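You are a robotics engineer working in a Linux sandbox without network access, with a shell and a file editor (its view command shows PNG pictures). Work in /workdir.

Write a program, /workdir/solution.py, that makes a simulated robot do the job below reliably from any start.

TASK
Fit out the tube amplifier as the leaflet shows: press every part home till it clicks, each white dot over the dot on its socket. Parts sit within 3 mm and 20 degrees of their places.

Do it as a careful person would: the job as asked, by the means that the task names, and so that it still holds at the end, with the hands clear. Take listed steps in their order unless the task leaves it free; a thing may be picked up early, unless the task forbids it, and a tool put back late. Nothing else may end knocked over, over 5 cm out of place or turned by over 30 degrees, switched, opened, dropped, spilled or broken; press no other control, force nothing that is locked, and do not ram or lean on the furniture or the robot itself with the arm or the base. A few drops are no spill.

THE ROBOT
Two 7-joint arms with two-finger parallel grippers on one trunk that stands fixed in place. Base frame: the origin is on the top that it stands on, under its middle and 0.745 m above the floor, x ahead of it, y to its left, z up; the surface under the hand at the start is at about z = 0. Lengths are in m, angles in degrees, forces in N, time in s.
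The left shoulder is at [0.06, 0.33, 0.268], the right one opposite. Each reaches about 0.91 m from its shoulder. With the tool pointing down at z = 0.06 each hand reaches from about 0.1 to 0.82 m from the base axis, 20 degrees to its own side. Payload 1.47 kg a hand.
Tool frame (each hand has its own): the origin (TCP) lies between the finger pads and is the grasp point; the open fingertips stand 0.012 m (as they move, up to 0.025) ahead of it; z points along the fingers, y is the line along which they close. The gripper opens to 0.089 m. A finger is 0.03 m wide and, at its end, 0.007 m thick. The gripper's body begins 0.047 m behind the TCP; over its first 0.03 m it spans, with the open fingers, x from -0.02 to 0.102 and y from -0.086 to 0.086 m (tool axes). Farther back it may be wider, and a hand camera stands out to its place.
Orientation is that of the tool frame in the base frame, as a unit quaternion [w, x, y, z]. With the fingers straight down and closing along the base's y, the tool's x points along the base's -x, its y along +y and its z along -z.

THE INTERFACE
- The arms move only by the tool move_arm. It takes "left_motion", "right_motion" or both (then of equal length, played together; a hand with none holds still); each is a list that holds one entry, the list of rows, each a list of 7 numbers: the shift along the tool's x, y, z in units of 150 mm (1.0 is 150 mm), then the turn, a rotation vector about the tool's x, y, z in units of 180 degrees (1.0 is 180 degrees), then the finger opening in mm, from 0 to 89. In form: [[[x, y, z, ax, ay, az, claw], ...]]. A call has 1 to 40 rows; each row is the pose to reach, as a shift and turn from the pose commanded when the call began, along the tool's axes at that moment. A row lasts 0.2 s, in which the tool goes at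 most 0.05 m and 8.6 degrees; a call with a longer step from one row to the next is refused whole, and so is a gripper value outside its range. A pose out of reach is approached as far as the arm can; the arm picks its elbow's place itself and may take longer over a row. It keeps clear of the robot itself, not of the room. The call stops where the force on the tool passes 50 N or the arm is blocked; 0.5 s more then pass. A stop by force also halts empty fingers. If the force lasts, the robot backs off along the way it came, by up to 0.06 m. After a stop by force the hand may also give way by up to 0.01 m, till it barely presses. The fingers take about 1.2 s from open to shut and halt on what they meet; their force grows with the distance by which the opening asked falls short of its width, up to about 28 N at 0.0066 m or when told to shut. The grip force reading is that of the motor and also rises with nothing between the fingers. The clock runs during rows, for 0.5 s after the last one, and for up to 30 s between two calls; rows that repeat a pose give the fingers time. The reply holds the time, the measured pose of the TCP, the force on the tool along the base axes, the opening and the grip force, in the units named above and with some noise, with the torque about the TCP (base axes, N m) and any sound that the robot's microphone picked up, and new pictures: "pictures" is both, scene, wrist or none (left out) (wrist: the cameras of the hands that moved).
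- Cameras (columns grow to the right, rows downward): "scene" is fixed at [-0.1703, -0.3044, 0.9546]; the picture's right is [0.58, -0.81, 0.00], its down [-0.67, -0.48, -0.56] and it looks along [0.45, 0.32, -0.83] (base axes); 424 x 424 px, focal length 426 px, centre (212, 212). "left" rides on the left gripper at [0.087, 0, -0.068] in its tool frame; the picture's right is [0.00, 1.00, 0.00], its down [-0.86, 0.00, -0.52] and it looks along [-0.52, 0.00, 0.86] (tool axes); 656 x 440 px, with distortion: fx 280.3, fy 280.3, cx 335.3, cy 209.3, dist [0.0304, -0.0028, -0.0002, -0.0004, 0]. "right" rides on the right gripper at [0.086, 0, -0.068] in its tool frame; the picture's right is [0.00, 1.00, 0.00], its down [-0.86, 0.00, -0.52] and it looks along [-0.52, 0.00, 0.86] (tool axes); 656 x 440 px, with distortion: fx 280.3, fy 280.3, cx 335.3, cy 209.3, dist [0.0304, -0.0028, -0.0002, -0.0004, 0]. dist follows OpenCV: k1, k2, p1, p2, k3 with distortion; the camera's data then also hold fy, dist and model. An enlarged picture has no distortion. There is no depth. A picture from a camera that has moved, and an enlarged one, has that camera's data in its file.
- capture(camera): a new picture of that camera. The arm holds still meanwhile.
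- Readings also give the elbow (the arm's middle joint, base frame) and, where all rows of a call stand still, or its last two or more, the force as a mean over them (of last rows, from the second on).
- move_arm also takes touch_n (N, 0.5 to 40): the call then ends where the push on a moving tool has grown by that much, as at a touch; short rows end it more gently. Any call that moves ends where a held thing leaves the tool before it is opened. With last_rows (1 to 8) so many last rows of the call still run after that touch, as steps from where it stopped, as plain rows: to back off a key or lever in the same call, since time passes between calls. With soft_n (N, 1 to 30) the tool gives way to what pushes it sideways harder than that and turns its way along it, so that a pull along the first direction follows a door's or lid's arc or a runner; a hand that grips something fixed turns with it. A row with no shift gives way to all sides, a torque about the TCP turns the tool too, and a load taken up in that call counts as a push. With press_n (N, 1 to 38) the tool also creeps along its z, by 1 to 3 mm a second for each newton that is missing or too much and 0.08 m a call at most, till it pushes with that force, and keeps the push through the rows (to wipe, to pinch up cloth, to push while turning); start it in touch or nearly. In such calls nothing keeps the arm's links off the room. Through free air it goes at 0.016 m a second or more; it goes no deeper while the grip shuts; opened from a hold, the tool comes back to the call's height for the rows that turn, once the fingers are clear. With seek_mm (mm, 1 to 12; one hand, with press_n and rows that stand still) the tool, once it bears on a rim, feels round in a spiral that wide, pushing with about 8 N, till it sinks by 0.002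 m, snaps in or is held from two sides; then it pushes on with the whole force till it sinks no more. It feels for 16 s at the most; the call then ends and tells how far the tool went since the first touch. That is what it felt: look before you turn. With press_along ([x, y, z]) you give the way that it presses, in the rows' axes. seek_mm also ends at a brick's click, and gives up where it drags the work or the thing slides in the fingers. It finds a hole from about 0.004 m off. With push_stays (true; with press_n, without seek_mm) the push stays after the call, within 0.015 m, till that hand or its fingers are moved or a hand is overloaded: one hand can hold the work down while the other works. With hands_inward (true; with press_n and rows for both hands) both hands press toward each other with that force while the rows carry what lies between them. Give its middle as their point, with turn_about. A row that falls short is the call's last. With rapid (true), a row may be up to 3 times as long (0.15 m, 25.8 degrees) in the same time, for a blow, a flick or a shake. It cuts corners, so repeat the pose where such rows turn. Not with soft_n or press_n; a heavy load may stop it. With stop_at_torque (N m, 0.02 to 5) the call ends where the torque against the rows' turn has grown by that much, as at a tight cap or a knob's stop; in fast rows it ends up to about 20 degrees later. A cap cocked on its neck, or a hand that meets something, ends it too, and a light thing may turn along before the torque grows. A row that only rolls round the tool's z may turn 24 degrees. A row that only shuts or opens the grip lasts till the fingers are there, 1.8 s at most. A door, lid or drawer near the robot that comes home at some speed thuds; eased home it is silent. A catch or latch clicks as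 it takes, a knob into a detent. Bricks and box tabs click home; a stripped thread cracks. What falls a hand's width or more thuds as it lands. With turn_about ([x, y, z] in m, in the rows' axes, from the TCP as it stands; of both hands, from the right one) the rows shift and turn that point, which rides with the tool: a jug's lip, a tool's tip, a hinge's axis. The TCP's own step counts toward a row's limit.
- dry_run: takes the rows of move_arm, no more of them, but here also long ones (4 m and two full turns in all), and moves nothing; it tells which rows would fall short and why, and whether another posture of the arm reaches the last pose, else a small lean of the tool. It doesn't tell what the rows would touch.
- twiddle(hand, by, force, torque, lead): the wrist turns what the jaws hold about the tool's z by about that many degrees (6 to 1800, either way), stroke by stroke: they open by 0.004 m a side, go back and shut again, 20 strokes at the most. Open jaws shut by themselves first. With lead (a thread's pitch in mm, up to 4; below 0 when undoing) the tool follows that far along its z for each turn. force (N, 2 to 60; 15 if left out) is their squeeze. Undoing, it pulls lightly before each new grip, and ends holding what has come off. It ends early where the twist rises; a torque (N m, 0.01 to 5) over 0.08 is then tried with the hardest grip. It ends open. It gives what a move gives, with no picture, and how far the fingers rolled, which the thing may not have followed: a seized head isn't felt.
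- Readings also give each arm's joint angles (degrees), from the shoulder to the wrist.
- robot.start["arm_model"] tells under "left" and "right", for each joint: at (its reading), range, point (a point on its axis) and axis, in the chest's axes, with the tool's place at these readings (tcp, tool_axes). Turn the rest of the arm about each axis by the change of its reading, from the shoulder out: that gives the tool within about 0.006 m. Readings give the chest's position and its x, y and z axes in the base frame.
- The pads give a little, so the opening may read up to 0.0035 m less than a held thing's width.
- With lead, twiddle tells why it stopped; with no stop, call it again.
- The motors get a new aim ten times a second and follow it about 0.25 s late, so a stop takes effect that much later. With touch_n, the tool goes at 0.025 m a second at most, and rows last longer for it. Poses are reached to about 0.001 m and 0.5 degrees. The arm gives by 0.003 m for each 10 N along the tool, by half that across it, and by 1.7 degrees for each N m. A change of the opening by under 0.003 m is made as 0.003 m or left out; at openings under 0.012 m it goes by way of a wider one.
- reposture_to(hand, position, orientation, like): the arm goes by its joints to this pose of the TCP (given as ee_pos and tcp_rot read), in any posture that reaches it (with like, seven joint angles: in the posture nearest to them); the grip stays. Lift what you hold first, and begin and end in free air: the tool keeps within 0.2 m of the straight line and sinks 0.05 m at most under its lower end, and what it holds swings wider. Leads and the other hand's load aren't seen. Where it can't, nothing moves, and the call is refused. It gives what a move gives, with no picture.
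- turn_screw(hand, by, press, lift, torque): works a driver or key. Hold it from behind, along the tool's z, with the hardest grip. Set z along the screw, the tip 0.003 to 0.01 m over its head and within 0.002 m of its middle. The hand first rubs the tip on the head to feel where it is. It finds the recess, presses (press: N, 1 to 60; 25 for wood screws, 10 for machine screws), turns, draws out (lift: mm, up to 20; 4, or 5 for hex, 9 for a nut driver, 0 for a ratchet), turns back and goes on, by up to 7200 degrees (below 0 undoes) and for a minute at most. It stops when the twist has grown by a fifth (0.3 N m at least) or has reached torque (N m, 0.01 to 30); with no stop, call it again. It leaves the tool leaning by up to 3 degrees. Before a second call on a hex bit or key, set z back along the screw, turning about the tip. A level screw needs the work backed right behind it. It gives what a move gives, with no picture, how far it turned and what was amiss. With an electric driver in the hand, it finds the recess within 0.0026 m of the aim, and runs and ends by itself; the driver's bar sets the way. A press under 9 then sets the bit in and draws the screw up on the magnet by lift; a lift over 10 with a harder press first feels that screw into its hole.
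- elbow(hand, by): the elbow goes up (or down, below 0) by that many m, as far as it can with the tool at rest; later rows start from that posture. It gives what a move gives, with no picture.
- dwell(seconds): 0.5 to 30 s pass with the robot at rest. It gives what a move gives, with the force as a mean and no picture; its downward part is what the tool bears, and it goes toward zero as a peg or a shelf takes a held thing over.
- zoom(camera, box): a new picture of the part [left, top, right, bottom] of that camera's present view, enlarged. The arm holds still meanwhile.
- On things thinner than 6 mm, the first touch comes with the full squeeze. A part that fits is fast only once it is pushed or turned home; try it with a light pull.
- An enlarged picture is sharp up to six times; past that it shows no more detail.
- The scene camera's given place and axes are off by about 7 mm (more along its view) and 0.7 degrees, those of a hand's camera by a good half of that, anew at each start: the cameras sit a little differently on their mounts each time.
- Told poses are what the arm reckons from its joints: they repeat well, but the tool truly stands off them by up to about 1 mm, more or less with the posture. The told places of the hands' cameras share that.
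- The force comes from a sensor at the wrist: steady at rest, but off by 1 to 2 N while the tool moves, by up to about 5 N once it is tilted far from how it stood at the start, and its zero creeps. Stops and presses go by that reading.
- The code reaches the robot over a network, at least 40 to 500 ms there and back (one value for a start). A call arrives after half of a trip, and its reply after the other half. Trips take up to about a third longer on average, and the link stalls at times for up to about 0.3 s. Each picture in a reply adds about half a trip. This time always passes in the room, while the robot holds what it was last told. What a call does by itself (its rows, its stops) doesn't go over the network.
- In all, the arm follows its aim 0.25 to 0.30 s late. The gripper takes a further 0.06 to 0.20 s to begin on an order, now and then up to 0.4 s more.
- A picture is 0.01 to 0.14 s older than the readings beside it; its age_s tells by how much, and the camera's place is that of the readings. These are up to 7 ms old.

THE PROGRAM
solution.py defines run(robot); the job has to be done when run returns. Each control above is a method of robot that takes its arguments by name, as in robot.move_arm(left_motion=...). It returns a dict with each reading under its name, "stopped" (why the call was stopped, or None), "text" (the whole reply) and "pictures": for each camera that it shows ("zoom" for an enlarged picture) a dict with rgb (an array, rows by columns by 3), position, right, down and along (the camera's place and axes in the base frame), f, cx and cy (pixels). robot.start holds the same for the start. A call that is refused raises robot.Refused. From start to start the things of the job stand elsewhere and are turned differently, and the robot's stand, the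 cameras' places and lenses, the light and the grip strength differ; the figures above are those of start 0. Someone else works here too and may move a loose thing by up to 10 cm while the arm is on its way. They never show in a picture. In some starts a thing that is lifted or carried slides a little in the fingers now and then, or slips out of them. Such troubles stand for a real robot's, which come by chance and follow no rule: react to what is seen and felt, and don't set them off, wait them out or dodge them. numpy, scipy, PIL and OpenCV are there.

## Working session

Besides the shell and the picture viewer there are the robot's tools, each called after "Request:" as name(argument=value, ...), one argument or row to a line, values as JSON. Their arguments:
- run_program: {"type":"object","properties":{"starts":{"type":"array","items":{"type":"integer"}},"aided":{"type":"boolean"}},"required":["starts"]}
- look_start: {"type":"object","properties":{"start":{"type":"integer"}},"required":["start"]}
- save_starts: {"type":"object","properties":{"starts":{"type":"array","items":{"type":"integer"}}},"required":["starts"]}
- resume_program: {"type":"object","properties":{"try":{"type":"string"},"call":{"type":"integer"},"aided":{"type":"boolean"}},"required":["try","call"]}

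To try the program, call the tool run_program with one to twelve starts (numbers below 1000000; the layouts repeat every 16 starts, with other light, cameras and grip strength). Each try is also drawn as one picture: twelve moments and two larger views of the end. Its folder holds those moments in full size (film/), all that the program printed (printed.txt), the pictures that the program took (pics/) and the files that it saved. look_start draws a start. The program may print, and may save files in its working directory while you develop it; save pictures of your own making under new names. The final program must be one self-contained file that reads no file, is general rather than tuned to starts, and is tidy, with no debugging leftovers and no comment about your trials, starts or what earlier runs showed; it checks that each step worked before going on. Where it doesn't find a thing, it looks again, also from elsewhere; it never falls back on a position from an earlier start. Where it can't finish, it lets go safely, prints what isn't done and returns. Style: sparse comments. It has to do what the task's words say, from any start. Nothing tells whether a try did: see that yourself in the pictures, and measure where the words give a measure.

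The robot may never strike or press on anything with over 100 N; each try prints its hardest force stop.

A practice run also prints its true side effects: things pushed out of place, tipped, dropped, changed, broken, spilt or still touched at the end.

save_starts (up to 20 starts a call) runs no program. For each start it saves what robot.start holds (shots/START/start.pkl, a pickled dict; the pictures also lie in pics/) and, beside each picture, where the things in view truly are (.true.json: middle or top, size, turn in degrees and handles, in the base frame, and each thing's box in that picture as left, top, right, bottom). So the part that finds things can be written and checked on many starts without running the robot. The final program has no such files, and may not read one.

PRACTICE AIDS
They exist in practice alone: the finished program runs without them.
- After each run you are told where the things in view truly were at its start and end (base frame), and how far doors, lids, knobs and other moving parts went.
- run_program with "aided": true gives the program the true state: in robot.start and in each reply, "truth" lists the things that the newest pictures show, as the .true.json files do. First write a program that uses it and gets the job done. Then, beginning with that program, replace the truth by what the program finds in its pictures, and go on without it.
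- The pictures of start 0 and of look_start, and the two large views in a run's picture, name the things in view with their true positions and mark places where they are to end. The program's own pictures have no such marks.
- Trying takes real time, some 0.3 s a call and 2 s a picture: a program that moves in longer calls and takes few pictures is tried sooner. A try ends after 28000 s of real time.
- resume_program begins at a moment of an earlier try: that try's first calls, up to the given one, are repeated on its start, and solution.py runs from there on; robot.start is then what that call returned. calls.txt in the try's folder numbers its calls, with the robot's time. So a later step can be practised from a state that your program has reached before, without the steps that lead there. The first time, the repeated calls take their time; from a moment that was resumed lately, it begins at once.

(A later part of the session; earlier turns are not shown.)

```bash
cd /workdir && export OMP_NUM_THREADS=1 && python3 build.py && cp solution.py tmp/final052.py && rm -rf tmp/src_052 && cp -r src tmp/src_052 && diff <(cut -c1-220 tmp/final047.py) <(cut -c1-220 solution.py); python3 -m py_compile solution.py && echo compiled; grep -n "open(\|np.load\|pickle\|truth\|imwrite\|\.save(" solution.py | cut -c1-160; ls runs | tail -30; sed -n 100,175p src/g_job.py
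```

```text
1468c1468,1470
<         """A picture of the part from a free side that adds to the earlier ones. It shows an end if those are much alike."""
---
>         """A picture of the part from a free side that adds to the earlier ones. It shows an end if those are much alike.
> 
>         A part that was missed before is looked at from other sides and more aslant."""
1469a1472
>         again = sum(np.linalg.norm(tool.p - target) < 0.03 for _, tool in self.misses) > 1
1473c1476,1477
<             cost = abs(side) / 150 + 7 * (aside - 0.09) + endwise * (1 if part.kind.pins else 4 + 2 * len(earlier))
---
>             cost = 14 * (0.18 - aside) + self.random.uniform(0, 1) if again else 7 * (aside - 0.09)
>             cost += abs(side) / 150 + endwise * (1 if part.kind.pins else 4 + 2 * len(earlier))
compiled
043_start233
043_start234
043_start235
043_start236
044_start232
046_start232
047_start240
047_start241
047_start242
047_start243
047_start244
047_start247
047_start248
047_start250
047_start251
047_start252
047_start254
047_start255
048_start257
048_start259
048_start261
048_start262
048_start263
048_start264
048_start265
048_start266
048_start269
048_start274
050_start262
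051_start262
            self.park(self.other(hand))
            for x, y, side in ((0.30, 0.64, 60), (0.50, 0.58, 20), (0.50, 0.36, 0), (0.44, 0.14, 0), (0.36, -0.04, -45),
                               (0.25, 0.0, -90), (0.25, 0.18, -80), (0.28, 0.38, -30), (0.22, 0.54, 60)):
                eye = np.array([x, y * hand.side, height]) + self.random.uniform(-scatter, scatter, 3) * [1, 1, 0]
                with contextlib.suppress(Blocked):
                    self.travel(hand, hand.camera_at(eye, eye - Z, side * hand.side), None if hand.held else OPEN)
                    views.append(hand.capture())
        return views

    def survey(self):
        """Find everything on the table, and true up the cameras on it. Looks a second time if a part is missing."""
        bench, views = self.bench, []
        wanted = (Counter(seat.kind for seat in bench.seats if not seat.filled)
                  - Counter(hand.held.kind for hand in self.hands if hand.held))
        for keenly in ((), wanted):
            views += self.sweep()
            bench.fixtures = find_fixtures(views)
            self.true_up(bench.fixtures, views, (16, 10, 6, 4))
            bench.loose = bench.parts_in(views, bench.loose, keenly)
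            self.true_up(bench.fixtures + bench.loose, views, (5, 3, 3))
            for part in bench.loose:
                bench.rest(part)
            if not wanted - Counter(part.kind for part in bench.loose):
                break
        self.stale, self.wary = False, False

    def true_up(self, things, views, reaches):
        trims = fit(things, views, reaches, self.bench.screens, slack=(0.006, 0.012))
        for hand in self.hands:
            hand.trim = hand.trim @ trims.get(hand.name, Pose())

    def look(self, hand, part, earlier):
        """A picture of the part from a free side that adds to the earlier ones. It shows an end if those are much alike.

        A part that was missed before is looked at from other sides and more aslant."""
        clutter, target, axis, options = Clutter(self.obstacles(hand, part)), part.middle, part.pose.axis, []
        again = sum(np.linalg.norm(tool.p - target) < 0.03 for _, tool in self.misses) > 1
        for way, side, aside in itertools.product(range(0, 360, 30), (0, 45, -45, 90, -90), (0.09, 0.14, 0.18)):
            eye = target * [1, 1, 0] + aside * level(way) + Z * max(0.255, target[2] + 0.21)
            endwise = max(0, 0.5 - abs(axis @ unit(eye - target)))
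            cost = 14 * (0.18 - aside) + self.random.uniform(0, 1) if again else 7 * (aside - 0.09)
            cost += abs(side) / 150 + endwise * (1 if part.kind.pins else 4 + 2 * len(earlier))
            for view in earlier:
                apart = abs(wrap(way - heading(view.pose.p - target)))
                around = angle(*(cross(axis, place - target) for place in (eye, view.pose.p)))
                cost += (max(0, 130 - apart) / 80 + max(0, 30 - min(around, 180 - around)) / 15) / len(earlier) ** 2
                cost += np.inf if apart < 60 / len(earlier) else 0
            options.append((cost, (eye, hand.camera_at(eye, target, way + side))))

        def surcharge(option):
            eye, pose = option
            sights = np.linspace([target, *part.ends], eye, 30)[2:15]
            hidden = np.mean(clutter.distances(sights.reshape(-1, 3), 0.005).reshape(-1, 3).min(0) < 0.002)
            cost = 2 * hidden + tightness(clutter.clearance(body(OPEN), [pose], 0.04) - 0.015, 0.025)
            return cost + hand.effort(pose, pose.shifted(Z * 0.04)) if cost < np.inf else cost

        choice = cheapest(options, surcharge)[1]
        if not choice:
            raise Setback(f"the {hand.name} hand cannot look at the {part.kind.name}")
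        self.travel(hand, choice[1], OPEN)
        return hand.capture()

    def recheck(self, fixtures, views):
        """Follow small shifts of the fixtures. A big one calls for a survey, unless there has just been one."""
        for thing in fixtures:
            seen = replace(thing)
            fit([seen], views, (9, 5, 3, 3))
            if seen.support > 0.5:
                thing.pose = seen.pose
            elif seen.support < 0.35 and seen.seen > 150 and self.wary:
                raise Moved("the chassis or a board is not where it was")

    # ---- taking up and laying down

    def seat_stretch(self, hand, seat):
        return hand.stretch(self.bench.home(seat).apply(Z * seat.kind.reach))
```

Request:
run_program(
  starts=[275,276,277,278,279,280,281,282,283,284,285,286],
)

```text
start 275: the program ran to its end; ended at 2081 s after 1295 calls; force stops 0; side effects: none; picture: runs/052_start275/film.png
truly, at the start (base frame, m): tube amplifier chassis middle [0.309, 0.107, 0.059], turned 8.0 degrees; black power tube middle [0.457, 0.534, 0.025], turned 142.0 degrees; black power tube middle [0.469, 0.44, 0.025], turned 144.0 degrees; black power tube middle [0.42, 0.372, 0.06], turned -60.0 degrees; black power tube middle [0.416, 0.304, 0.037], turned -86.0 degrees; brown rectifier tube middle [0.287, 0.419, 0.029], turned -29.0 degrees; blue capacitor middle [0.377, 0.433, 0.027], turned 174.0 degrees; blue capacitor middle [0.293, 0.289, 0.027], turned 56.0 degrees; small radio tube middle [0.319, -0.316, 0.021], turned 69.0 degrees; tube shield middle [0.396, -0.062, 0.019], turned -149.0 degrees; small radio tube middle [0.484, -0.145, 0.017], turned 39.0 degrees; tube shield middle [0.299, -0.213, 0.024], turned -67.0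 degrees; small radio tube middle [0.317, -0.272, 0.021], turned 128.0 degrees; tube shield middle [0.364, -0.25, 0.024], turned 172.0 degrees; amplifier knob middle [0.176, -0.189, 0.009], turned -145.0 degrees; amplifier knob middle [0.216, -0.072, 0.012], turned 0.0 degrees
truly, at the end (base frame, m): tube amplifier chassis middle [0.309, 0.107, 0.059], turned 8.0 degrees; black power tube middle [0.201, 0.1, 0.094], turned 6.0 degrees; black power tube middle [0.364, 0.123, 0.094], turned 4.0 degrees; black power tube middle [0.415, 0.131, 0.094], turned 8.0 degrees; black power tube middle [0.253, 0.107, 0.094], turned 10.0 degrees; brown rectifier tube middle [0.308, 0.115, 0.099], turned 11.0 degrees; blue capacitor middle [0.207, 0.048, 0.082], turned 7.0 degrees; blue capacitor middle [0.425, 0.08, 0.082], turned 7.0 degrees; small radio tube middle [0.315, 0.068, 0.077], turned 116.0 degrees; tube shield middle [0.315, 0.068, 0.077], turned 37.0 degrees; small radio tube middle [0.37, 0.076, 0.077], turned -141.0 degrees; tube shield middle [0.37, 0.076, 0.077], turned -167.0 degrees; tube shield middle [0.261, 0.06, 0.077], turned 80.0 degrees; amplifier knob middle [0.267, 0.018, 0.057], turned 128.0 degrees; amplifier knob middle [0.376, 0.034, 0.057], turned -163.0 degrees; amplifier knob middle [0.321, 0.026, 0.057], turned 40.0 degrees
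Setback: the fingers did not close on the knob as they should
Setback: the knob is not where it was
Every part is pressed home.

start 276: the program ran to its end; ended at 2942 s after 1629 calls; force stops 0; side effects: none; picture: runs/052_start276/film.png
truly, at the start (base frame, m): tube amplifier chassis middle [0.21, 0.125, 0.059], turned -174.0 degrees; black power tube middle [0.411, 0.505, 0.026], turned -177.0 degrees; black power tube middle [0.365, 0.433, 0.06], turned -117.0 degrees; black power tube middle [0.502, 0.42, 0.016], turned -168.0 degrees; black power tube middle [0.36, 0.301, 0.06], turned -98.0 degrees; brown rectifier tube middle [0.231, 0.431, 0.029], turned -159.0 degrees; blue capacitor middle [0.306, 0.632, 0.017], turned -101.0 degrees; blue capacitor middle [0.224, 0.332, 0.027], turned 164.0 degrees; small radio tube middle [0.419, -0.138, 0.02], turned -180.0 degrees; tube shield middle [0.244, -0.179, 0.024], turned -162.0 degrees; small radio tube middle [0.292, 0.01, 0.01], turned 95.0 degrees; tube shield middle [0.321, -0.302, 0.024], turned -38.0 degrees; small radio tube middle [0.31, -0.204, 0.02], turned 167.0 degrees; tube shield middle [0.249, -0.333, 0.024], turned 22.0 degrees; amplifier knob middle [0.128, -0.11, 0.012], turned 109.0 degrees; amplifier knob middle [0.175, -0.205, 0.019], turned 177.0 degrees
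truly, at the end (base frame, m): tube amplifier chassis middle [0.21, 0.125, 0.059], turned -174.0 degrees; black power tube middle [0.267, 0.123, 0.094], turned -173.0 degrees; black power tube middle [0.104, 0.105, 0.094], turned -175.0 degrees; black power tube middle [0.155, 0.111, 0.094], turned -178.0 degrees; black power tube middle [0.318, 0.129, 0.094], turned -168.0 degrees; brown rectifier tube middle [0.211, 0.117, 0.099], turned -179.0 degrees; blue capacitor middle [0.315, 0.18, 0.082], turned -176.0 degrees; blue capacitor middle [0.096, 0.157, 0.082], turned -176.0 degrees; tube shield middle [0.26, 0.171, 0.077], turned -136.0 degrees; tube shield middle [0.151, 0.159, 0.077], turned 26.0 degrees; tube shield middle [0.206, 0.165, 0.077], turned -155.0 degrees; amplifier knob middle [0.201, 0.207, 0.057], turned -95.0 degrees; amplifier knob middle [0.256, 0.212, 0.057], turned 131.0 degrees; amplifier knob middle [0.147, 0.201, 0.057], turned -76.0 degrees; pilot lamp jewel middle [0.092, 0.198, 0.057], turned -177.0 degrees; first tube amplifier parts board middle [0.279, 0.403, 0.011], turned -92.0 degrees
Setback: the rectifier tube slipped out of the fingers
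Setback: the rectifier tube does not show clearly in the fingers
Setback: the rectifier tube does not show clearly in the fingers
Setback: the rectifier tube does not show clearly in the fingers
Setback: the rectifier tube does not show clearly in the fingers
Setback: the rectifier tube does not show clearly in the fingers
Setback: the right hand stopped short
Setback: the right hand stopped short
Setback: the right hand stopped short
Setback: the right hand stopped short
Setback: the right hand stopped short
Setback: the right hand stopped short
Setback: the knob slipped out of the fingers
Every part is pressed home.

start 277: the program ran to its end; ended at 1859 s after 1202 calls; force stops 0; side effects: none; picture: runs/052_start277/film.png
truly, at the start (base frame, m): tube amplifier chassis middle [0.295, 0.149, 0.059], turned -92.0 degrees; black power tube middle [0.505, 0.511, 0.017], turned -99.0 degrees; black power tube middle [0.572, 0.417, 0.016], turned -10.0 degrees; black power tube middle [0.31, 0.326, 0.026], turned 86.0 degrees; black power tube middle [0.33, 0.453, 0.036], turned 83.0 degrees; brown rectifier tube middle [0.254, 0.401, 0.029], turned 167.0 degrees; blue capacitor middle [0.239, 0.554, 0.027], turned 173.0 degrees; blue capacitor middle [0.462, 0.247, 0.016], turned 114.0 degrees; small radio tube middle [0.54, -0.162, 0.011], turned -172.0 degrees; tube shield middle [0.358, -0.034, 0.024], turned 61.0 degrees; small radio tube middle [0.292, -0.131, 0.021], turned 122.0 degrees; tube shield middle [0.477, -0.112, 0.023], turned 69.0 degrees; small radio tube middle [0.456, -0.063, 0.02], turned -8.0 degrees; tube shield middle [0.377, -0.109, 0.024], turned 14.0 degrees; amplifier knob middle [0.248, -0.03, 0.019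], turned -109.0 degrees; amplifier knob middle [0.152, -0.081, 0.009], turned 97.0 degrees
truly, at the end (base frame, m): tube amplifier chassis middle [0.295, 0.149, 0.059], turned -92.0 degrees; black power tube middle [0.3, 0.041, 0.094], turned -93.0 degrees; black power tube middle [0.305, 0.205, 0.094], turned -96.0 degrees; black power tube middle [0.306, 0.257, 0.094], turned -93.0 degrees; black power tube middle [0.301, 0.093, 0.094], turned -95.0 degrees; brown rectifier tube middle [0.303, 0.149, 0.099], turned -90.0 degrees; blue capacitor middle [0.254, 0.26, 0.082], turned -93.0 degrees; blue capacitor middle [0.247, 0.04, 0.082], turned -89.0 degrees; tube shield middle [0.257, 0.205, 0.077], turned 58.0 degrees; small radio tube middle [0.255, 0.15, 0.077], turned -103.0 degrees; tube shield middle [0.253, 0.095, 0.077], turned -156.0 degrees; small radio tube middle [0.253, 0.095, 0.077], turned 148.0 degrees; tube shield middle [0.255, 0.15, 0.077], turned 89.0 degrees; amplifier knob middle [0.215, 0.206, 0.057], turned -29.0 degrees; amplifier knob middle [0.213, 0.151, 0.057], turned 118.0 degrees; amplifier knob middle [0.211, 0.096, 0.057], turned -47.0 degrees
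Setback: the power tube sits askew in the fingers
Setback: the power tube sits askew in the fingers
Setback: the small tube sits askew in the fingers
Setback: the shield sits askew in the fingers
Every part is pressed home.

start 278: the program ran to its end; ended at 2479 s after 1296 calls; force stops 0; side effects: none; picture: runs/052_start278/film.png
truly, at the start (base frame, m): tube amplifier chassis middle [0.283, 0.053, 0.059], turned -92.0 degrees; black power tube middle [0.367, 0.46, 0.06], turned -85.0 degrees; black power tube middle [0.556, 0.287, 0.016], turned -15.0 degrees; black power tube middle [0.318, 0.294, 0.058], turned -47.0 degrees; black power tube middle [0.459, 0.17, 0.016], turned -88.0 degrees; brown rectifier tube middle [0.493, 0.427, 0.019], turned 155.0 degrees; blue capacitor middle [0.281, 0.445, 0.048], turned -71.0 degrees; blue capacitor middle [0.509, 0.316, 0.016], turned -42.0 degrees; small radio tube middle [0.36, -0.112, 0.017], turned 54.0 degrees; tube shield middle [0.46, -0.222, 0.024], turned -5.0 degrees; small radio tube middle [0.49, -0.31, 0.015], turned -45.0 degrees; tube shield middle [0.378, -0.278, 0.024], turned 12.0 degrees; small radio tube middle [0.469, -0.154, 0.02], turned 80.0 degrees; tube shield middle [0.31, -0.31, 0.024], turned -4.0 degrees; amplifier knob middle [0.237, -0.141, 0.019], turned 31.0 degrees; amplifier knob middle [0.203, -0.338, 0.019], turned -7.0 degrees
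truly, at the end (base frame, m): tube amplifier chassis middle [0.283, 0.053, 0.059], turned -92.0 degrees; black power tube middle [0.294, 0.161, 0.094], turned -91.0 degrees; black power tube middle [0.288, -0.055, 0.094], turned -92.0 degrees; black power tube middle [0.292, 0.109, 0.094], turned -93.0 degrees; black power tube middle [0.289, -0.003, 0.094], turned -92.0 degrees; brown rectifier tube middle [0.291, 0.053, 0.099], turned -97.0 degrees; blue capacitor middle [0.241, 0.164, 0.082], turned -90.0 degrees; blue capacitor middle [0.236, -0.057, 0.082], turned -89.0 degrees; small radio tube middle [0.243, 0.054, 0.077], turned 73.0 degrees; tube shield middle [0.241, -0.001, 0.077], turned -82.0 degrees; small radio tube middle [0.244, 0.109, 0.077], turned 106.0 degrees; tube shield middle [0.243, 0.054, 0.077], turned 53.0 degrees; small radio tube middle [0.242, -0.001, 0.077], turned 23.0 degrees; tube shield middle [0.244, 0.109, 0.077], turned 71.0 degrees; amplifier knob middle [0.201, 0.055, 0.057], turned -87.0 degrees; amplifier knob middle [0.199, 0.0, 0.057], turned -125.0 degrees
Setback: the fingers did not close on the knob as they should
Setback: the knob is not where it was
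Every part is pressed home.

start 279: the program ran to its end; ended at 1947 s after 1316 calls; force stops 0; side effects: none; picture: runs/052_start279/film.png
truly, at the start (base frame, m): tube amplifier chassis middle [0.238, 0.006, 0.059], turned -90.0 degrees; black power tube middle [0.528, 0.298, 0.016], turned -1.0 degrees; black power tube middle [0.245, 0.348, 0.026], turned -5.0 degrees; black power tube middle [0.33, 0.238, 0.026], turned -6.0 degrees; black power tube middle [0.222, 0.42, 0.026], turned 111.0 degrees; blue capacitor middle [0.439, 0.393, 0.024], turned 1.0 degrees; blue capacitor middle [0.269, 0.178, 0.027], turned 92.0 degrees; small radio tube middle [0.294, -0.162, 0.017], turned 122.0 degrees; tube shield middle [0.474, -0.306, 0.014], turned -11.0 degrees; small radio tube middle [0.349, -0.158, 0.016], turned 49.0 degrees; tube shield middle [0.439, -0.414, 0.021], turned -1.0 degrees; small radio tube middle [0.251, -0.282, 0.02], turned -169.0 degrees; tube shield middle [0.281, -0.341, 0.024], turned -177.0 degrees; amplifier knob middle [0.22, -0.226, 0.019], turned 139.0 degrees; amplifier knob middle [0.174, -0.233, 0.019], turned -72.0 degrees; amplifier knob middle [0.213, -0.35, 0.019], turned 78.0 degrees
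truly, at the end (base frame, m): tube amplifier chassis middle [0.238, 0.006, 0.059], turned -90.0 degrees; black power tube middle [0.247, -0.102, 0.094], turned -89.0 degrees; black power tube middle [0.245, 0.062, 0.094], turned -91.0 degrees; black power tube middle [0.246, -0.05, 0.094], turned -94.0 degrees; black power tube middle [0.245, 0.114, 0.094], turned -91.0 degrees; brown rectifier tube middle [0.246, 0.006, 0.099], turned -92.0 degrees; blue capacitor middle [0.196, -0.104, 0.083], turned -91.0 degrees; blue capacitor middle [0.193, 0.115, 0.082], turned -93.0 degrees; tube shield middle [0.197, 0.06, 0.077], turned -59.0 degrees; small radio tube middle [0.198, -0.05, 0.077], turned 64.0 degrees; tube shield middle [0.198, -0.05, 0.077], turned 143.0 degrees; tube shield middle [0.198, 0.005, 0.077], turned -166.0 degrees; amplifier knob middle [0.156, 0.005, 0.057], turned 22.0 degrees; amplifier knob middle [0.155, 0.06, 0.057], turned 104.0 degrees; amplifier knob middle [0.156, -0.05, 0.057], turned -21.0 degrees; pilot lamp jewel middle [0.154, -0.105, 0.057], turned 37.0 degrees
Setback: the rectifier tube sits askew in the fingers
Setback: the small tube sits askew in the fingers
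Setback: the left hand has no clear way to its goal
Every part is pressed home.

start 280: the program ran to its end; ended at 2321 s after 1377 calls; force stops 0; side effects: none; picture: runs/052_start280/film.png
truly, at the start (base frame, m): tube amplifier chassis middle [0.206, -0.033, 0.059], turned 180.0 degrees; black power tube middle [0.224, 0.184, 0.026], turned 52.0 degrees; black power tube middle [0.369, 0.317, 0.037], turned -96.0 degrees; black power tube middle [0.224, 0.09, 0.016], turned -92.0 degrees; black power tube middle [0.366, 0.157, 0.06], turned -98.0 degrees; brown rectifier tube middle [0.18, 0.268, 0.029], turned -89.0 degrees; blue capacitor middle [0.228, 0.375, 0.027], turned -109.0 degrees; blue capacitor middle [0.387, 0.066, 0.017], turned -99.0 degrees; small radio tube middle [0.34, -0.351, 0.021], turned -1.0 degrees; tube shield middle [0.416, -0.465, 0.024], turned 108.0 degrees; small radio tube middle [0.273, -0.159, 0.011], turned -56.0 degrees; tube shield middle [0.185, -0.173, 0.014], turned -32.0 degrees; small radio tube middle [0.253, -0.341, 0.02], turned -22.0 degrees; tube shield middle [0.249, -0.455, 0.024], turned -114.0 degrees; amplifier knob middle [0.178, -0.291, 0.019], turned -113.0 degrees; amplifier knob middle [0.18, -0.345, 0.019], turned -176.0 degrees
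truly, at the end (base frame, m): tube amplifier chassis middle [0.206, -0.033, 0.059], turned 180.0 degrees; black power tube middle [0.15, -0.041, 0.094], turned 176.0 degrees; black power tube middle [0.262, -0.042, 0.094], turned 178.0 degrees; black power tube middle [0.098, -0.041, 0.094], turned 177.0 degrees; black power tube middle [0.314, -0.042, 0.094], turned 179.0 degrees; brown rectifier tube middle [0.206, -0.041, 0.099], turned -178.0 degrees; blue capacitor middle [0.316, 0.01, 0.082], turned 179.0 degrees; blue capacitor middle [0.096, 0.012, 0.082], turned -178.0 degrees; tube shield middle [0.151, 0.007, 0.077], turned 154.0 degrees; tube shield middle [0.206, 0.007, 0.077], turned 143.0 degrees; tube shield middle [0.261, 0.006, 0.077], turned 149.0 degrees; amplifier knob middle [0.207, 0.049, 0.057], turned 101.0 degrees; amplifier knob middle [0.262, 0.048, 0.057], turned 171.0 degrees; amplifier knob middle [0.152, 0.049, 0.057], turned -60.0 degrees; pilot lamp jewel middle [0.097, 0.052, 0.057], turned -9.0 degrees; second tube amplifier parts board middle [0.288, -0.354, 0.011], turned -90.0 degrees
Setback: the power tube has moved
Setback: the power tube is not where it was
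Setback: the small tube sits askew in the fingers
Every part is pressed home.

start 281: the program ran to its end; ended at 2139 s after 1269 calls; force stops 1, the hardest at 50 N; side effects: none; picture: runs/052_start281/film.png
truly, at the start (base frame, m): tube amplifier chassis middle [0.315, 0.15, 0.059], turned -90.0 degrees; black power tube middle [0.399, 0.699, 0.016], turned 62.0 degrees; black power tube middle [0.561, 0.637, 0.016], turned -150.0 degrees; black power tube middle [0.58, 0.547, 0.016], turned 35.0 degrees; black power tube middle [0.448, 0.28, 0.015], turned -133.0 degrees; brown rectifier tube middle [0.274, 0.489, 0.029], turned -60.0 degrees; blue capacitor middle [0.277, 0.577, 0.027], turned 63.0 degrees; blue capacitor middle [0.38, 0.372, 0.027], turned 20.0 degrees; small radio tube middle [0.457, -0.063, 0.021], turned 174.0 degrees; tube shield middle [0.467, -0.161, 0.024], turned -19.0 degrees; small radio tube middle [0.512, -0.294, 0.011], turned 149.0 degrees; tube shield middle [0.371, -0.143, 0.024], turned -145.0 degrees; small radio tube middle [0.389, -0.274, 0.02], turned -154.0 degrees; tube shield middle [0.366, -0.215, 0.024], turned -122.0 degrees; amplifier knob middle [0.277, -0.123, 0.019], turned 120.0 degrees; amplifier knob middle [0.262, -0.191, 0.019], turned 13.0 degrees
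truly, at the end (base frame, m): tube amplifier chassis middle [0.315, 0.15, 0.059], turned -90.0 degrees; black power tube middle [0.323, 0.042, 0.094], turned -94.0 degrees; black power tube middle [0.323, 0.258, 0.094], turned -93.0 degrees; black power tube middle [0.323, 0.094, 0.094], turned -88.0 degrees; black power tube middle [0.323, 0.206, 0.094], turned -92.0 degrees; brown rectifier tube middle [0.323, 0.15, 0.099], turned -88.0 degrees; blue capacitor middle [0.271, 0.04, 0.082], turned -92.0 degrees; blue capacitor middle [0.271, 0.26, 0.082], turned -90.0 degrees; tube shield middle [0.275, 0.095, 0.077], turned 65.0 degrees; tube shield middle [0.275, 0.15, 0.077], turned 113.0 degrees; small radio tube middle [0.275, 0.095, 0.077], turned 85.0 degrees; tube shield middle [0.275, 0.205, 0.077], turned -55.0 degrees; amplifier knob middle [0.233, 0.205, 0.057], turned 88.0 degrees; amplifier knob middle [0.233, 0.095, 0.057], turned 22.0 degrees; amplifier knob middle [0.233, 0.15, 0.057], turned -105.0 degrees; pilot lamp jewel middle [0.23, 0.04, 0.057], turned 107.0 degrees
Setback: the fingers did not close on the knob as they should
Setback: the left hand has no clear way to its goal
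Setback: the right hand has no clear way to its goal
Every part is pressed home.

start 282: the program ran to its end; ended at 1870 s after 1348 calls; force stops 0; side effects: none; picture: runs/052_start282/film.png
truly, at the start (base frame, m): tube amplifier chassis middle [0.251, -0.005, 0.059], turned -92.0 degrees; black power tube middle [0.325, 0.218, 0.025], turned -177.0 degrees; black power tube middle [0.537, 0.299, 0.016], turned 15.0 degrees; black power tube middle [0.503, 0.497, 0.016], turned -141.0 degrees; black power tube middle [0.461, 0.231, 0.02], turned 84.0 degrees; brown rectifier tube middle [0.225, 0.347, 0.029], turned 161.0 degrees; blue capacitor middle [0.236, 0.593, 0.017], turned -85.0 degrees; blue capacitor middle [0.328, 0.343, 0.026], turned 5.0 degrees; small radio tube middle [0.335, -0.187, 0.02], turned 116.0 degrees; tube shield middle [0.227, -0.246, 0.024], turned -157.0 degrees; small radio tube middle [0.4, -0.391, 0.02], turned 178.0 degrees; tube shield middle [0.264, -0.416, 0.024], turned 4.0 degrees; small radio tube middle [0.41, -0.318, 0.02], turned -162.0 degrees; tube shield middle [0.31, -0.254, 0.024], turned -135.0 degrees; amplifier knob middle [0.167, -0.247, 0.019], turned -132.0 degrees; amplifier knob middle [0.23, -0.184, 0.019], turned 130.0 degrees
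truly, at the end (base frame, m): tube amplifier chassis middle [0.251, -0.005, 0.059], turned -92.0 degrees; black power tube middle [0.258, -0.061, 0.094], turned -86.0 degrees; black power tube middle [0.256, -0.113, 0.094], turned -89.0 degrees; black power tube middle [0.263, 0.103, 0.094], turned -94.0 degrees; black power tube middle [0.261, 0.051, 0.094], turned -93.0 degrees; brown rectifier tube middle [0.259, -0.005, 0.099], turned -92.0 degrees; blue capacitor middle [0.211, 0.106, 0.082], turned -82.0 degrees; blue capacitor middle [0.204, -0.114, 0.082], turned -95.0 degrees; tube shield middle [0.213, 0.051, 0.077], turned -100.0 degrees; small radio tube middle [0.209, -0.059, 0.077], turned 145.0 degrees; tube shield middle [0.211, -0.004, 0.077], turned 100.0 degrees; small radio tube middle [0.211, -0.004, 0.077], turned 74.0 degrees; tube shield middle [0.21, -0.059, 0.077], turned -26.0 degrees; amplifier knob middle [0.171, 0.053, 0.057], turned 169.0 degrees; amplifier knob middle [0.17, -0.002, 0.057], turned 25.0 degrees; amplifier knob middle [0.168, -0.057, 0.057], turned -55.0 degrees
Setback: the power tube sits askew in the fingers
Setback: the capacitor slides off its socket
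Setback: the small tube sits askew in the fingers
Setback: the left hand has no clear way to its goal
Every part is pressed home.

start 283: the program ran to its end; ended at 2344 s after 1450 calls; force stops 0; side effects: none; picture: runs/052_start283/film.png
truly, at the start (base frame, m): tube amplifier chassis middle [0.236, 0.108, 0.059], turned 2.0 degrees; black power tube middle [0.244, 0.365, 0.025], turned 2.0 degrees; black power tube middle [0.228, 0.455, 0.026], turned 152.0 degrees; black power tube middle [0.37, 0.372, 0.06], turned -60.0 degrees; black power tube middle [0.414, 0.237, 0.015], turned -45.0 degrees; brown rectifier tube middle [0.488, 0.489, 0.019], turned 136.0 degrees; blue capacitor middle [0.328, 0.5, 0.027], turned -2.0 degrees; blue capacitor middle [0.324, 0.404, 0.026], turned -179.0 degrees; small radio tube middle [0.407, -0.25, 0.02], turned -11.0 degrees; tube shield middle [0.297, -0.221, 0.024], turned -1.0 degrees; small radio tube middle [0.327, -0.28, 0.02], turned 149.0 degrees; tube shield middle [0.334, -0.066, 0.024], turned -6.0 degrees; small radio tube middle [0.451, -0.163, 0.01], turned 4.0 degrees; tube shield middle [0.226, -0.176, 0.024], turned -167.0 degrees; amplifier knob middle [0.172, -0.176, 0.019], turned 37.0 degrees; amplifier knob middle [0.164, -0.088, 0.019], turned -102.0 degrees
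truly, at the end (base frame, m): tube amplifier chassis middle [0.236, 0.108, 0.059], turned 2.0 degrees; black power tube middle [0.292, 0.118, 0.094], turned -4.0 degrees; black power tube middle [0.344, 0.12, 0.094], turned -7.0 degrees; black power tube middle [0.18, 0.114, 0.094], turned -6.0 degrees; black power tube middle [0.128, 0.112, 0.094], turned -2.0 degrees; brown rectifier tube middle [0.236, 0.116, 0.099], turned -8.0 degrees; blue capacitor middle [0.128, 0.06, 0.082], turned -8.0 degrees; blue capacitor middle [0.348, 0.068, 0.082], turned -7.0 degrees; small radio tube middle [0.293, 0.07, 0.077], turned -174.0 degrees; tube shield middle [0.183, 0.066, 0.077], turned 169.0 degrees; tube shield middle [0.238, 0.068, 0.077], turned -22.0 degrees; tube shield middle [0.293, 0.07, 0.077], turned -106.0 degrees; amplifier knob middle [0.294, 0.028, 0.057], turned 165.0 degrees; amplifier knob middle [0.239, 0.026, 0.057], turned -32.0 degrees; amplifier knob middle [0.184, 0.024, 0.057], turned -100.0 degrees; pilot lamp jewel middle [0.349, 0.027, 0.057], turned 44.0 degrees
Setback: the power tube sits askew in the fingers
Setback: the power tube sits askew in the fingers
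Setback: the power tube does not show clearly in the fingers
Setback: the power tube does not show clearly in the fingers
Setback: the power tube does not show clearly in the fingers
Setback: the power tube does not show clearly in the fingers
Setback: the power tube does not show clearly in the fingers
Setback: the power tube sits askew in the fingers
Setback: the power tube does not show clearly in the fingers
Setback: the shield sits askew in the fingers
Setback: the shield does not show clearly in the fingers
Setback: the shield meets something over its socket
Setback: a part has come loose at the shield
Setback: the shield meets something over its socket
Setback: the shield does not show clearly in the fingers
Every part is pressed home.

start 284: the program ran to its end; ended at 2188 s after 1350 calls; force stops 0; side effects: none; picture: runs/052_start284/film.png
truly, at the start (base frame, m): tube amplifier chassis middle [0.265, 0.1, 0.059], turned -90.0 degrees; black power tube middle [0.482, 0.474, 0.016], turned 132.0 degrees; black power tube middle [0.515, 0.412, 0.016], turned 177.0 degrees; black power tube middle [0.243, 0.273, 0.026], turned 10.0 degrees; black power tube middle [0.428, 0.237, 0.016], turned -22.0 degrees; brown rectifier tube middle [0.187, 0.39, 0.029], turned -86.0 degrees; blue capacitor middle [0.23, 0.452, 0.026], turned -169.0 degrees; blue capacitor middle [0.352, 0.358, 0.038], turned -98.0 degrees; small radio tube middle [0.397, -0.325, 0.02], turned 142.0 degrees; tube shield middle [0.242, -0.13, 0.024], turned 154.0 degrees; small radio tube middle [0.249, -0.074, 0.02], turned -134.0 degrees; tube shield middle [0.333, -0.071, 0.024], turned 20.0 degrees; small radio tube middle [0.237, -0.202, 0.021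], turned -96.0 degrees; tube shield middle [0.314, -0.118, 0.024], turned 73.0 degrees; amplifier knob middle [0.12, -0.137, 0.009], turned -5.0 degrees; amplifier knob middle [0.193, -0.078, 0.019], turned 75.0 degrees
truly, at the end (base frame, m): tube amplifier chassis middle [0.265, 0.1, 0.059], turned -90.0 degrees; black power tube middle [0.273, -0.008, 0.094], turned -87.0 degrees; black power tube middle [0.273, 0.208, 0.094], turned -85.0 degrees; black power tube middle [0.273, 0.156, 0.094], turned -89.0 degrees; black power tube middle [0.273, 0.044, 0.094], turned -85.0 degrees; brown rectifier tube middle [0.273, 0.1, 0.099], turned -89.0 degrees; blue capacitor middle [0.221, 0.21, 0.082], turned -91.0 degrees; blue capacitor middle [0.22, -0.01, 0.082], turned -96.0 degrees; tube shield middle [0.225, 0.155, 0.077], turned 61.0 degrees; small radio tube middle [0.225, 0.045, 0.077], turned 115.0 degrees; tube shield middle [0.225, 0.1, 0.077], turned 132.0 degrees; tube shield middle [0.225, 0.045, 0.077], turned -25.0 degrees; amplifier knob middle [0.183, 0.155, 0.057], turned -94.0 degrees; amplifier knob middle [0.183, 0.1, 0.057], turned -3.0 degrees; amplifier knob middle [0.183, 0.045, 0.057], turned -84.0 degrees; pilot lamp jewel middle [0.18, -0.01, 0.057], turned -3.0 degrees
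Setback: the knob slipped out of the fingers
Every part is pressed home.

start 285: the program ran to its end; ended at 1794 s after 1209 calls; force stops 0; side effects: none; picture: runs/052_start285/film.png
truly, at the start (base frame, m): tube amplifier chassis middle [0.332, 0.12, 0.059], turned 175.0 degrees; black power tube middle [0.42, 0.504, 0.06], turned -82.0 degrees; black power tube middle [0.578, 0.433, 0.016], turned 146.0 degrees; black power tube middle [0.388, 0.257, 0.022], turned 16.0 degrees; black power tube middle [0.42, 0.306, 0.06], turned -96.0 degrees; brown rectifier tube middle [0.338, 0.375, 0.04], turned 115.0 degrees; blue capacitor middle [0.33, 0.535, 0.027], turned -102.0 degrees; blue capacitor middle [0.286, 0.288, 0.026], turned 40.0 degrees; small radio tube middle [0.378, -0.159, 0.02], turned -145.0 degrees; tube shield middle [0.333, -0.329, 0.024], turned 87.0 degrees; small radio tube middle [0.367, -0.067, 0.017], turned 58.0 degrees; tube shield middle [0.452, -0.287, 0.024], turned -177.0 degrees; small radio tube middle [0.38, -0.311, 0.02], turned 175.0 degrees; tube shield middle [0.319, -0.19, 0.024], turned -140.0 degrees; amplifier knob middle [0.211, -0.11, 0.019], turned 37.0 degrees; amplifier knob middle [0.216, -0.169, 0.019], turned -22.0 degrees
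truly, at the end (base frame, m): tube amplifier chassis middle [0.332, 0.12, 0.059], turned 175.0 degrees; black power tube middle [0.438, 0.102, 0.094], turned 174.0 degrees; black power tube middle [0.223, 0.122, 0.094], turned 177.0 degrees; black power tube middle [0.275, 0.117, 0.094], turned 177.0 degrees; black power tube middle [0.387, 0.107, 0.094], turned 172.0 degrees; brown rectifier tube middle [0.331, 0.112, 0.099], turned 174.0 degrees; blue capacitor middle [0.445, 0.154, 0.082], turned 172.0 degrees; blue capacitor middle [0.226, 0.174, 0.082], turned 172.0 degrees; tube shield middle [0.335, 0.16, 0.077], turned -171.0 degrees; tube shield middle [0.28, 0.165, 0.077], turned 115.0 degrees; tube shield middle [0.39, 0.155, 0.077], turned 122.0 degrees; amplifier knob middle [0.339, 0.202, 0.057], turned -177.0 degrees; amplifier knob middle [0.394, 0.197, 0.057], turned -89.0 degrees; amplifier knob middle [0.284, 0.207, 0.057], turned -75.0 degrees; pilot lamp jewel middle [0.23, 0.215, 0.057], turned -41.0 degrees; first tube amplifier parts board middle [0.335, 0.405, 0.011], turned -90.0 degrees
Setback: the capacitor has moved
Setback: the capacitor is not where it was
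Every part is pressed home.

start 286: the program ran to its end; ended at 2023 s after 1330 calls; force stops 0; side effects: none; picture: runs/052_start286/film.png
truly, at the start (base frame, m): tube amplifier chassis middle [0.321, 0.044, 0.059], turned 2.0 degrees; black power tube middle [0.578, 0.445, 0.016], turned -1.0 degrees; black power tube middle [0.382, 0.389, 0.026], turned 30.0 degrees; black power tube middle [0.548, 0.285, 0.016], turned 164.0 degrees; black power tube middle [0.268, 0.466, 0.025], turned -167.0 degrees; brown rectifier tube middle [0.287, 0.264, 0.029], turned 10.0 degrees; blue capacitor middle [0.331, 0.483, 0.026], turned -84.0 degrees; blue capacitor middle [0.343, 0.167, 0.016], turned 92.0 degrees; small radio tube middle [0.335, -0.083, 0.011], turned 79.0 degrees; tube shield middle [0.313, -0.166, 0.024], turned -2.0 degrees; small radio tube middle [0.373, -0.285, 0.021], turned -5.0 degrees; tube shield middle [0.426, -0.128, 0.024], turned -110.0 degrees; small radio tube middle [0.366, -0.219, 0.021], turned 174.0 degrees; tube shield middle [0.473, -0.283, 0.024], turned -45.0 degrees; amplifier knob middle [0.221, -0.185, 0.019], turned -161.0 degrees; amplifier knob middle [0.156, -0.2, 0.009], turned -85.0 degrees
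truly, at the end (base frame, m): tube amplifier chassis middle [0.321, 0.044, 0.059], turned 2.0 degrees; black power tube middle [0.429, 0.057, 0.094], turned 9.0 degrees; black power tube middle [0.377, 0.055, 0.094], turned 12.0 degrees; black power tube middle [0.265, 0.05, 0.094], turned 3.0 degrees; black power tube middle [0.213, 0.048, 0.094], turned 3.0 degrees; brown rectifier tube middle [0.321, 0.052, 0.099], turned 7.0 degrees; blue capacitor middle [0.433, 0.004, 0.082], turned 2.0 degrees; blue capacitor middle [0.213, -0.004, 0.082], turned 8.0 degrees; small radio tube middle [0.268, 0.002, 0.077], turned 130.0 degrees; tube shield middle [0.378, 0.007, 0.077], turned -154.0 degrees; small radio tube middle [0.378, 0.007, 0.077], turned -155.0 degrees; tube shield middle [0.268, 0.002, 0.077], turned -142.0 degrees; small radio tube middle [0.323, 0.004, 0.077], turned -113.0 degrees; tube shield middle [0.323, 0.004, 0.077], turned -172.0 degrees; amplifier knob middle [0.38, -0.035, 0.057], turned -38.0 degrees; amplifier knob middle [0.325, -0.038, 0.057], turned 30.0 degrees
Setback: the capacitor slipped out of the fingers
Every part is pressed home.
```

```bash
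cd /workdir && export OMP_NUM_THREADS=1 && cat tmp/ends.py && python3 tmp/ends.py 052 && ls runs/052_start279 runs/052_start279/film && head -30 runs/052_start279/calls.txt | cut -c1-220; cat tmp/fin.py | head -60
```

```text
"""python3 tmp/ends.py RUN : last film frame of each start, side by side"""
import cv2,numpy as np,glob,sys
ims=[]
for d in sorted(glob.glob(f'/workdir/runs/{sys.argv[1]}_start*')):
    im=cv2.imread(sorted(glob.glob(d+'/film/*'))[-1]); h,w=im.shape[:2]; im=cv2.resize(im[int(.12*h):int(.8*h),int(.14*w):int(.9*w)],(456,408),interpolation=cv2.INTER_CUBIC)
    cv2.putText(im,d.split('start')[-1],(6,28),0,.9,(0,255,0),2); ims.append(im)
ims+=[0*ims[0]]*(-len(ims)%4); cv2.imwrite('/workdir/tmp/o.png',np.vstack([np.hstack(ims[i:i+4]) for i in range(0,len(ims),4)]))
runs/052_start279:
calls.txt
film
film.png
pics
printed.txt
solution.py

runs/052_start279/film:
00_0s.png
01_47s.png
02_105s.png
03_173s.png
04_275s.png
05_435s.png
06_707s.png
07_871s.png
08_1077s.png
09_1326s.png
10_1635s.png
11_1947s.png
1 3.0 s reposture_to
2 6.9 s reposture_to
3 6.9 s capture
4 8.5 s reposture_to
5 8.6 s capture
6 10.9 s reposture_to
7 11.0 s capture
8 12.9 s reposture_to
9 13.0 s capture
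10 14.6 s reposture_to
11 14.7 s capture
12 17.7 s reposture_to
13 17.8 s capture
14 19.6 s reposture_to
15 19.6 s capture
16 21.8 s reposture_to
17 21.9 s capture
18 24.8 s reposture_to
19 24.9 s capture
20 27.1 s reposture_to
21 30.8 s reposture_to
22 30.9 s capture
23 32.4 s reposture_to
24 32.5 s capture
25 34.0 s reposture_to
26 34.2 s capture
27 36.1 s reposture_to
28 36.2 s capture
29 37.8 s reposture_to
30 37.9 s capture
"""offline helpers for runs of the final build (pics/ + calls.txt)"""
import sys; sys.path.insert(0,'/workdir')
from rv import *
import glob, json
from PIL import Image
def pics(run,lo=1,hi=9999):
    out=[]
    for f in glob.glob(f'/workdir/runs/{run}/pics/*.json'):
        n,h=f.split('/')[-1][:-5].split('_')[:2]; n=int(n)-1
        if lo<=n<=hi and h!='scene': out.append((n,h,f))
    return sorted(out)
def load(run,lo,hi,trim=None):
    V=[]
    for n,h,f in pics(run,lo,hi):
        d=json.load(open(f)); d['rgb']=np.array(Image.open(f[:-4]+'png').convert('RGB')); v=View(d,h); v.n=n
        if trim: v.pose=v.told@trim[h]
        V.append(study(v))
    return V
def bench(run):
    class Rb: Refused=KeyboardInterrupt
    rb=Rb(); rb.start=pickle.load(open(f'/workdir/shots/{int(run.split("start")[1])%16}/start.pkl','rb')); return Job(rb)
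def resurvey(J,V):
    B=J.bench; B.fixtures=find_fixtures(V); J.true_up(B.fixtures,V,(16,10,6,4)); B.loose=B.parts_in(V,B.loose); J.true_up(B.fixtures+B.loose,V,(5,3,3))
    return [sum(p.kind is k for p in B.loose) for k in KINDS]
```

View /workdir/tmp/o.png

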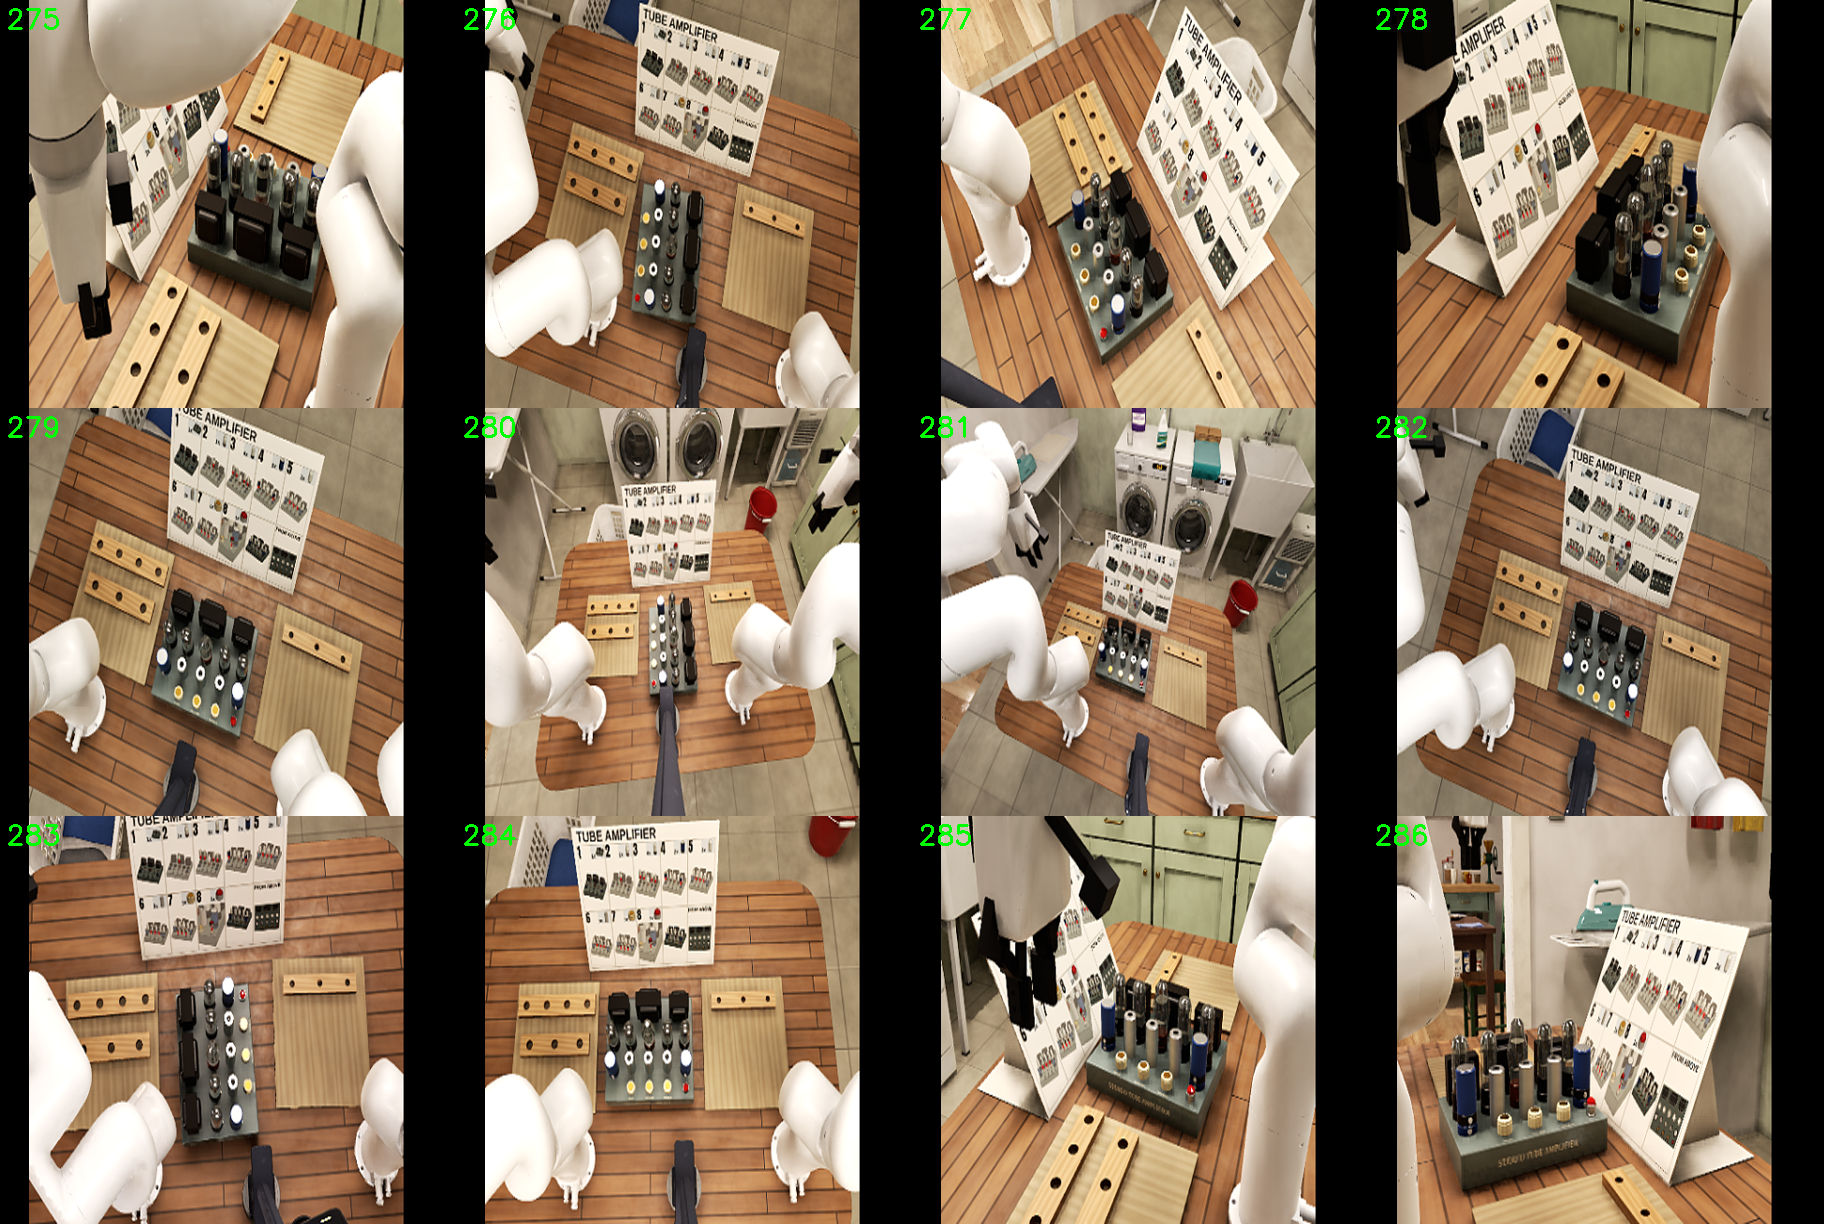

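```bash
cd /workdir && cmp solution.py tmp/final052.py && echo same; for s in 275 278 279 281 283; do echo "== $s"; cat runs/052_start$s/printed.txt | cut -c1-160; ls runs/052_start$s/pics | wc -l; ls runs/052_start$s/pics | tail -4; grep -v "capture$\|reposture_to$\|move_arm$\|dry_run$" runs/052_start$s/calls.txt | cut -c1-200 | head -20; done
```

```text
same
== 275
Setback: the fingers did not close on the knob as they should
Setback: the knob is not where it was
Every part is pressed home.
420
988_left.json
988_left.png
990_left.json
990_left.png
== 278
Setback: the fingers did not close on the knob as they should
Setback: the knob is not where it was
Every part is pressed home.
410
956_left.json
956_left.png
958_left.json
958_left.png
== 279
Setback: the rectifier tube sits askew in the fingers
Setback: the small tube sits askew in the fingers
Setback: the left hand has no clear way to its goal
Every part is pressed home.
420
978_left.json
978_left.png
980_left.json
980_left.png
== 281
Setback: the fingers did not close on the knob as they should
Setback: the left hand has no clear way to its goal
Setback: the right hand has no clear way to its goal
Every part is pressed home.
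418
987_left.json
987_left.png
989_left.json
989_left.png
== 283
Setback: the power tube sits askew in the fingers
Setback: the power tube sits askew in the fingers
Setback: the power tube does not show clearly in the fingers
Setback: the power tube does not show clearly in the fingers
Setback: the power tube does not show clearly in the fingers
Setback: the power tube does not show clearly in the fingers
Setback: the power tube does not show clearly in the fingers
Setback: the power tube sits askew in the fingers
Setback: the power tube does not show clearly in the fingers
Setback: the shield sits askew in the fingers
Setback: the shield does not show clearly in the fingers
Setback: the shield meets something over its socket
Setback: a part has come loose at the shield
Setback: the shield meets something over its socket
Setback: the shield does not show clearly in the fingers
Every part is pressed home.
536
994_right.json
994_right.png
998_left.json
998_left.png
```

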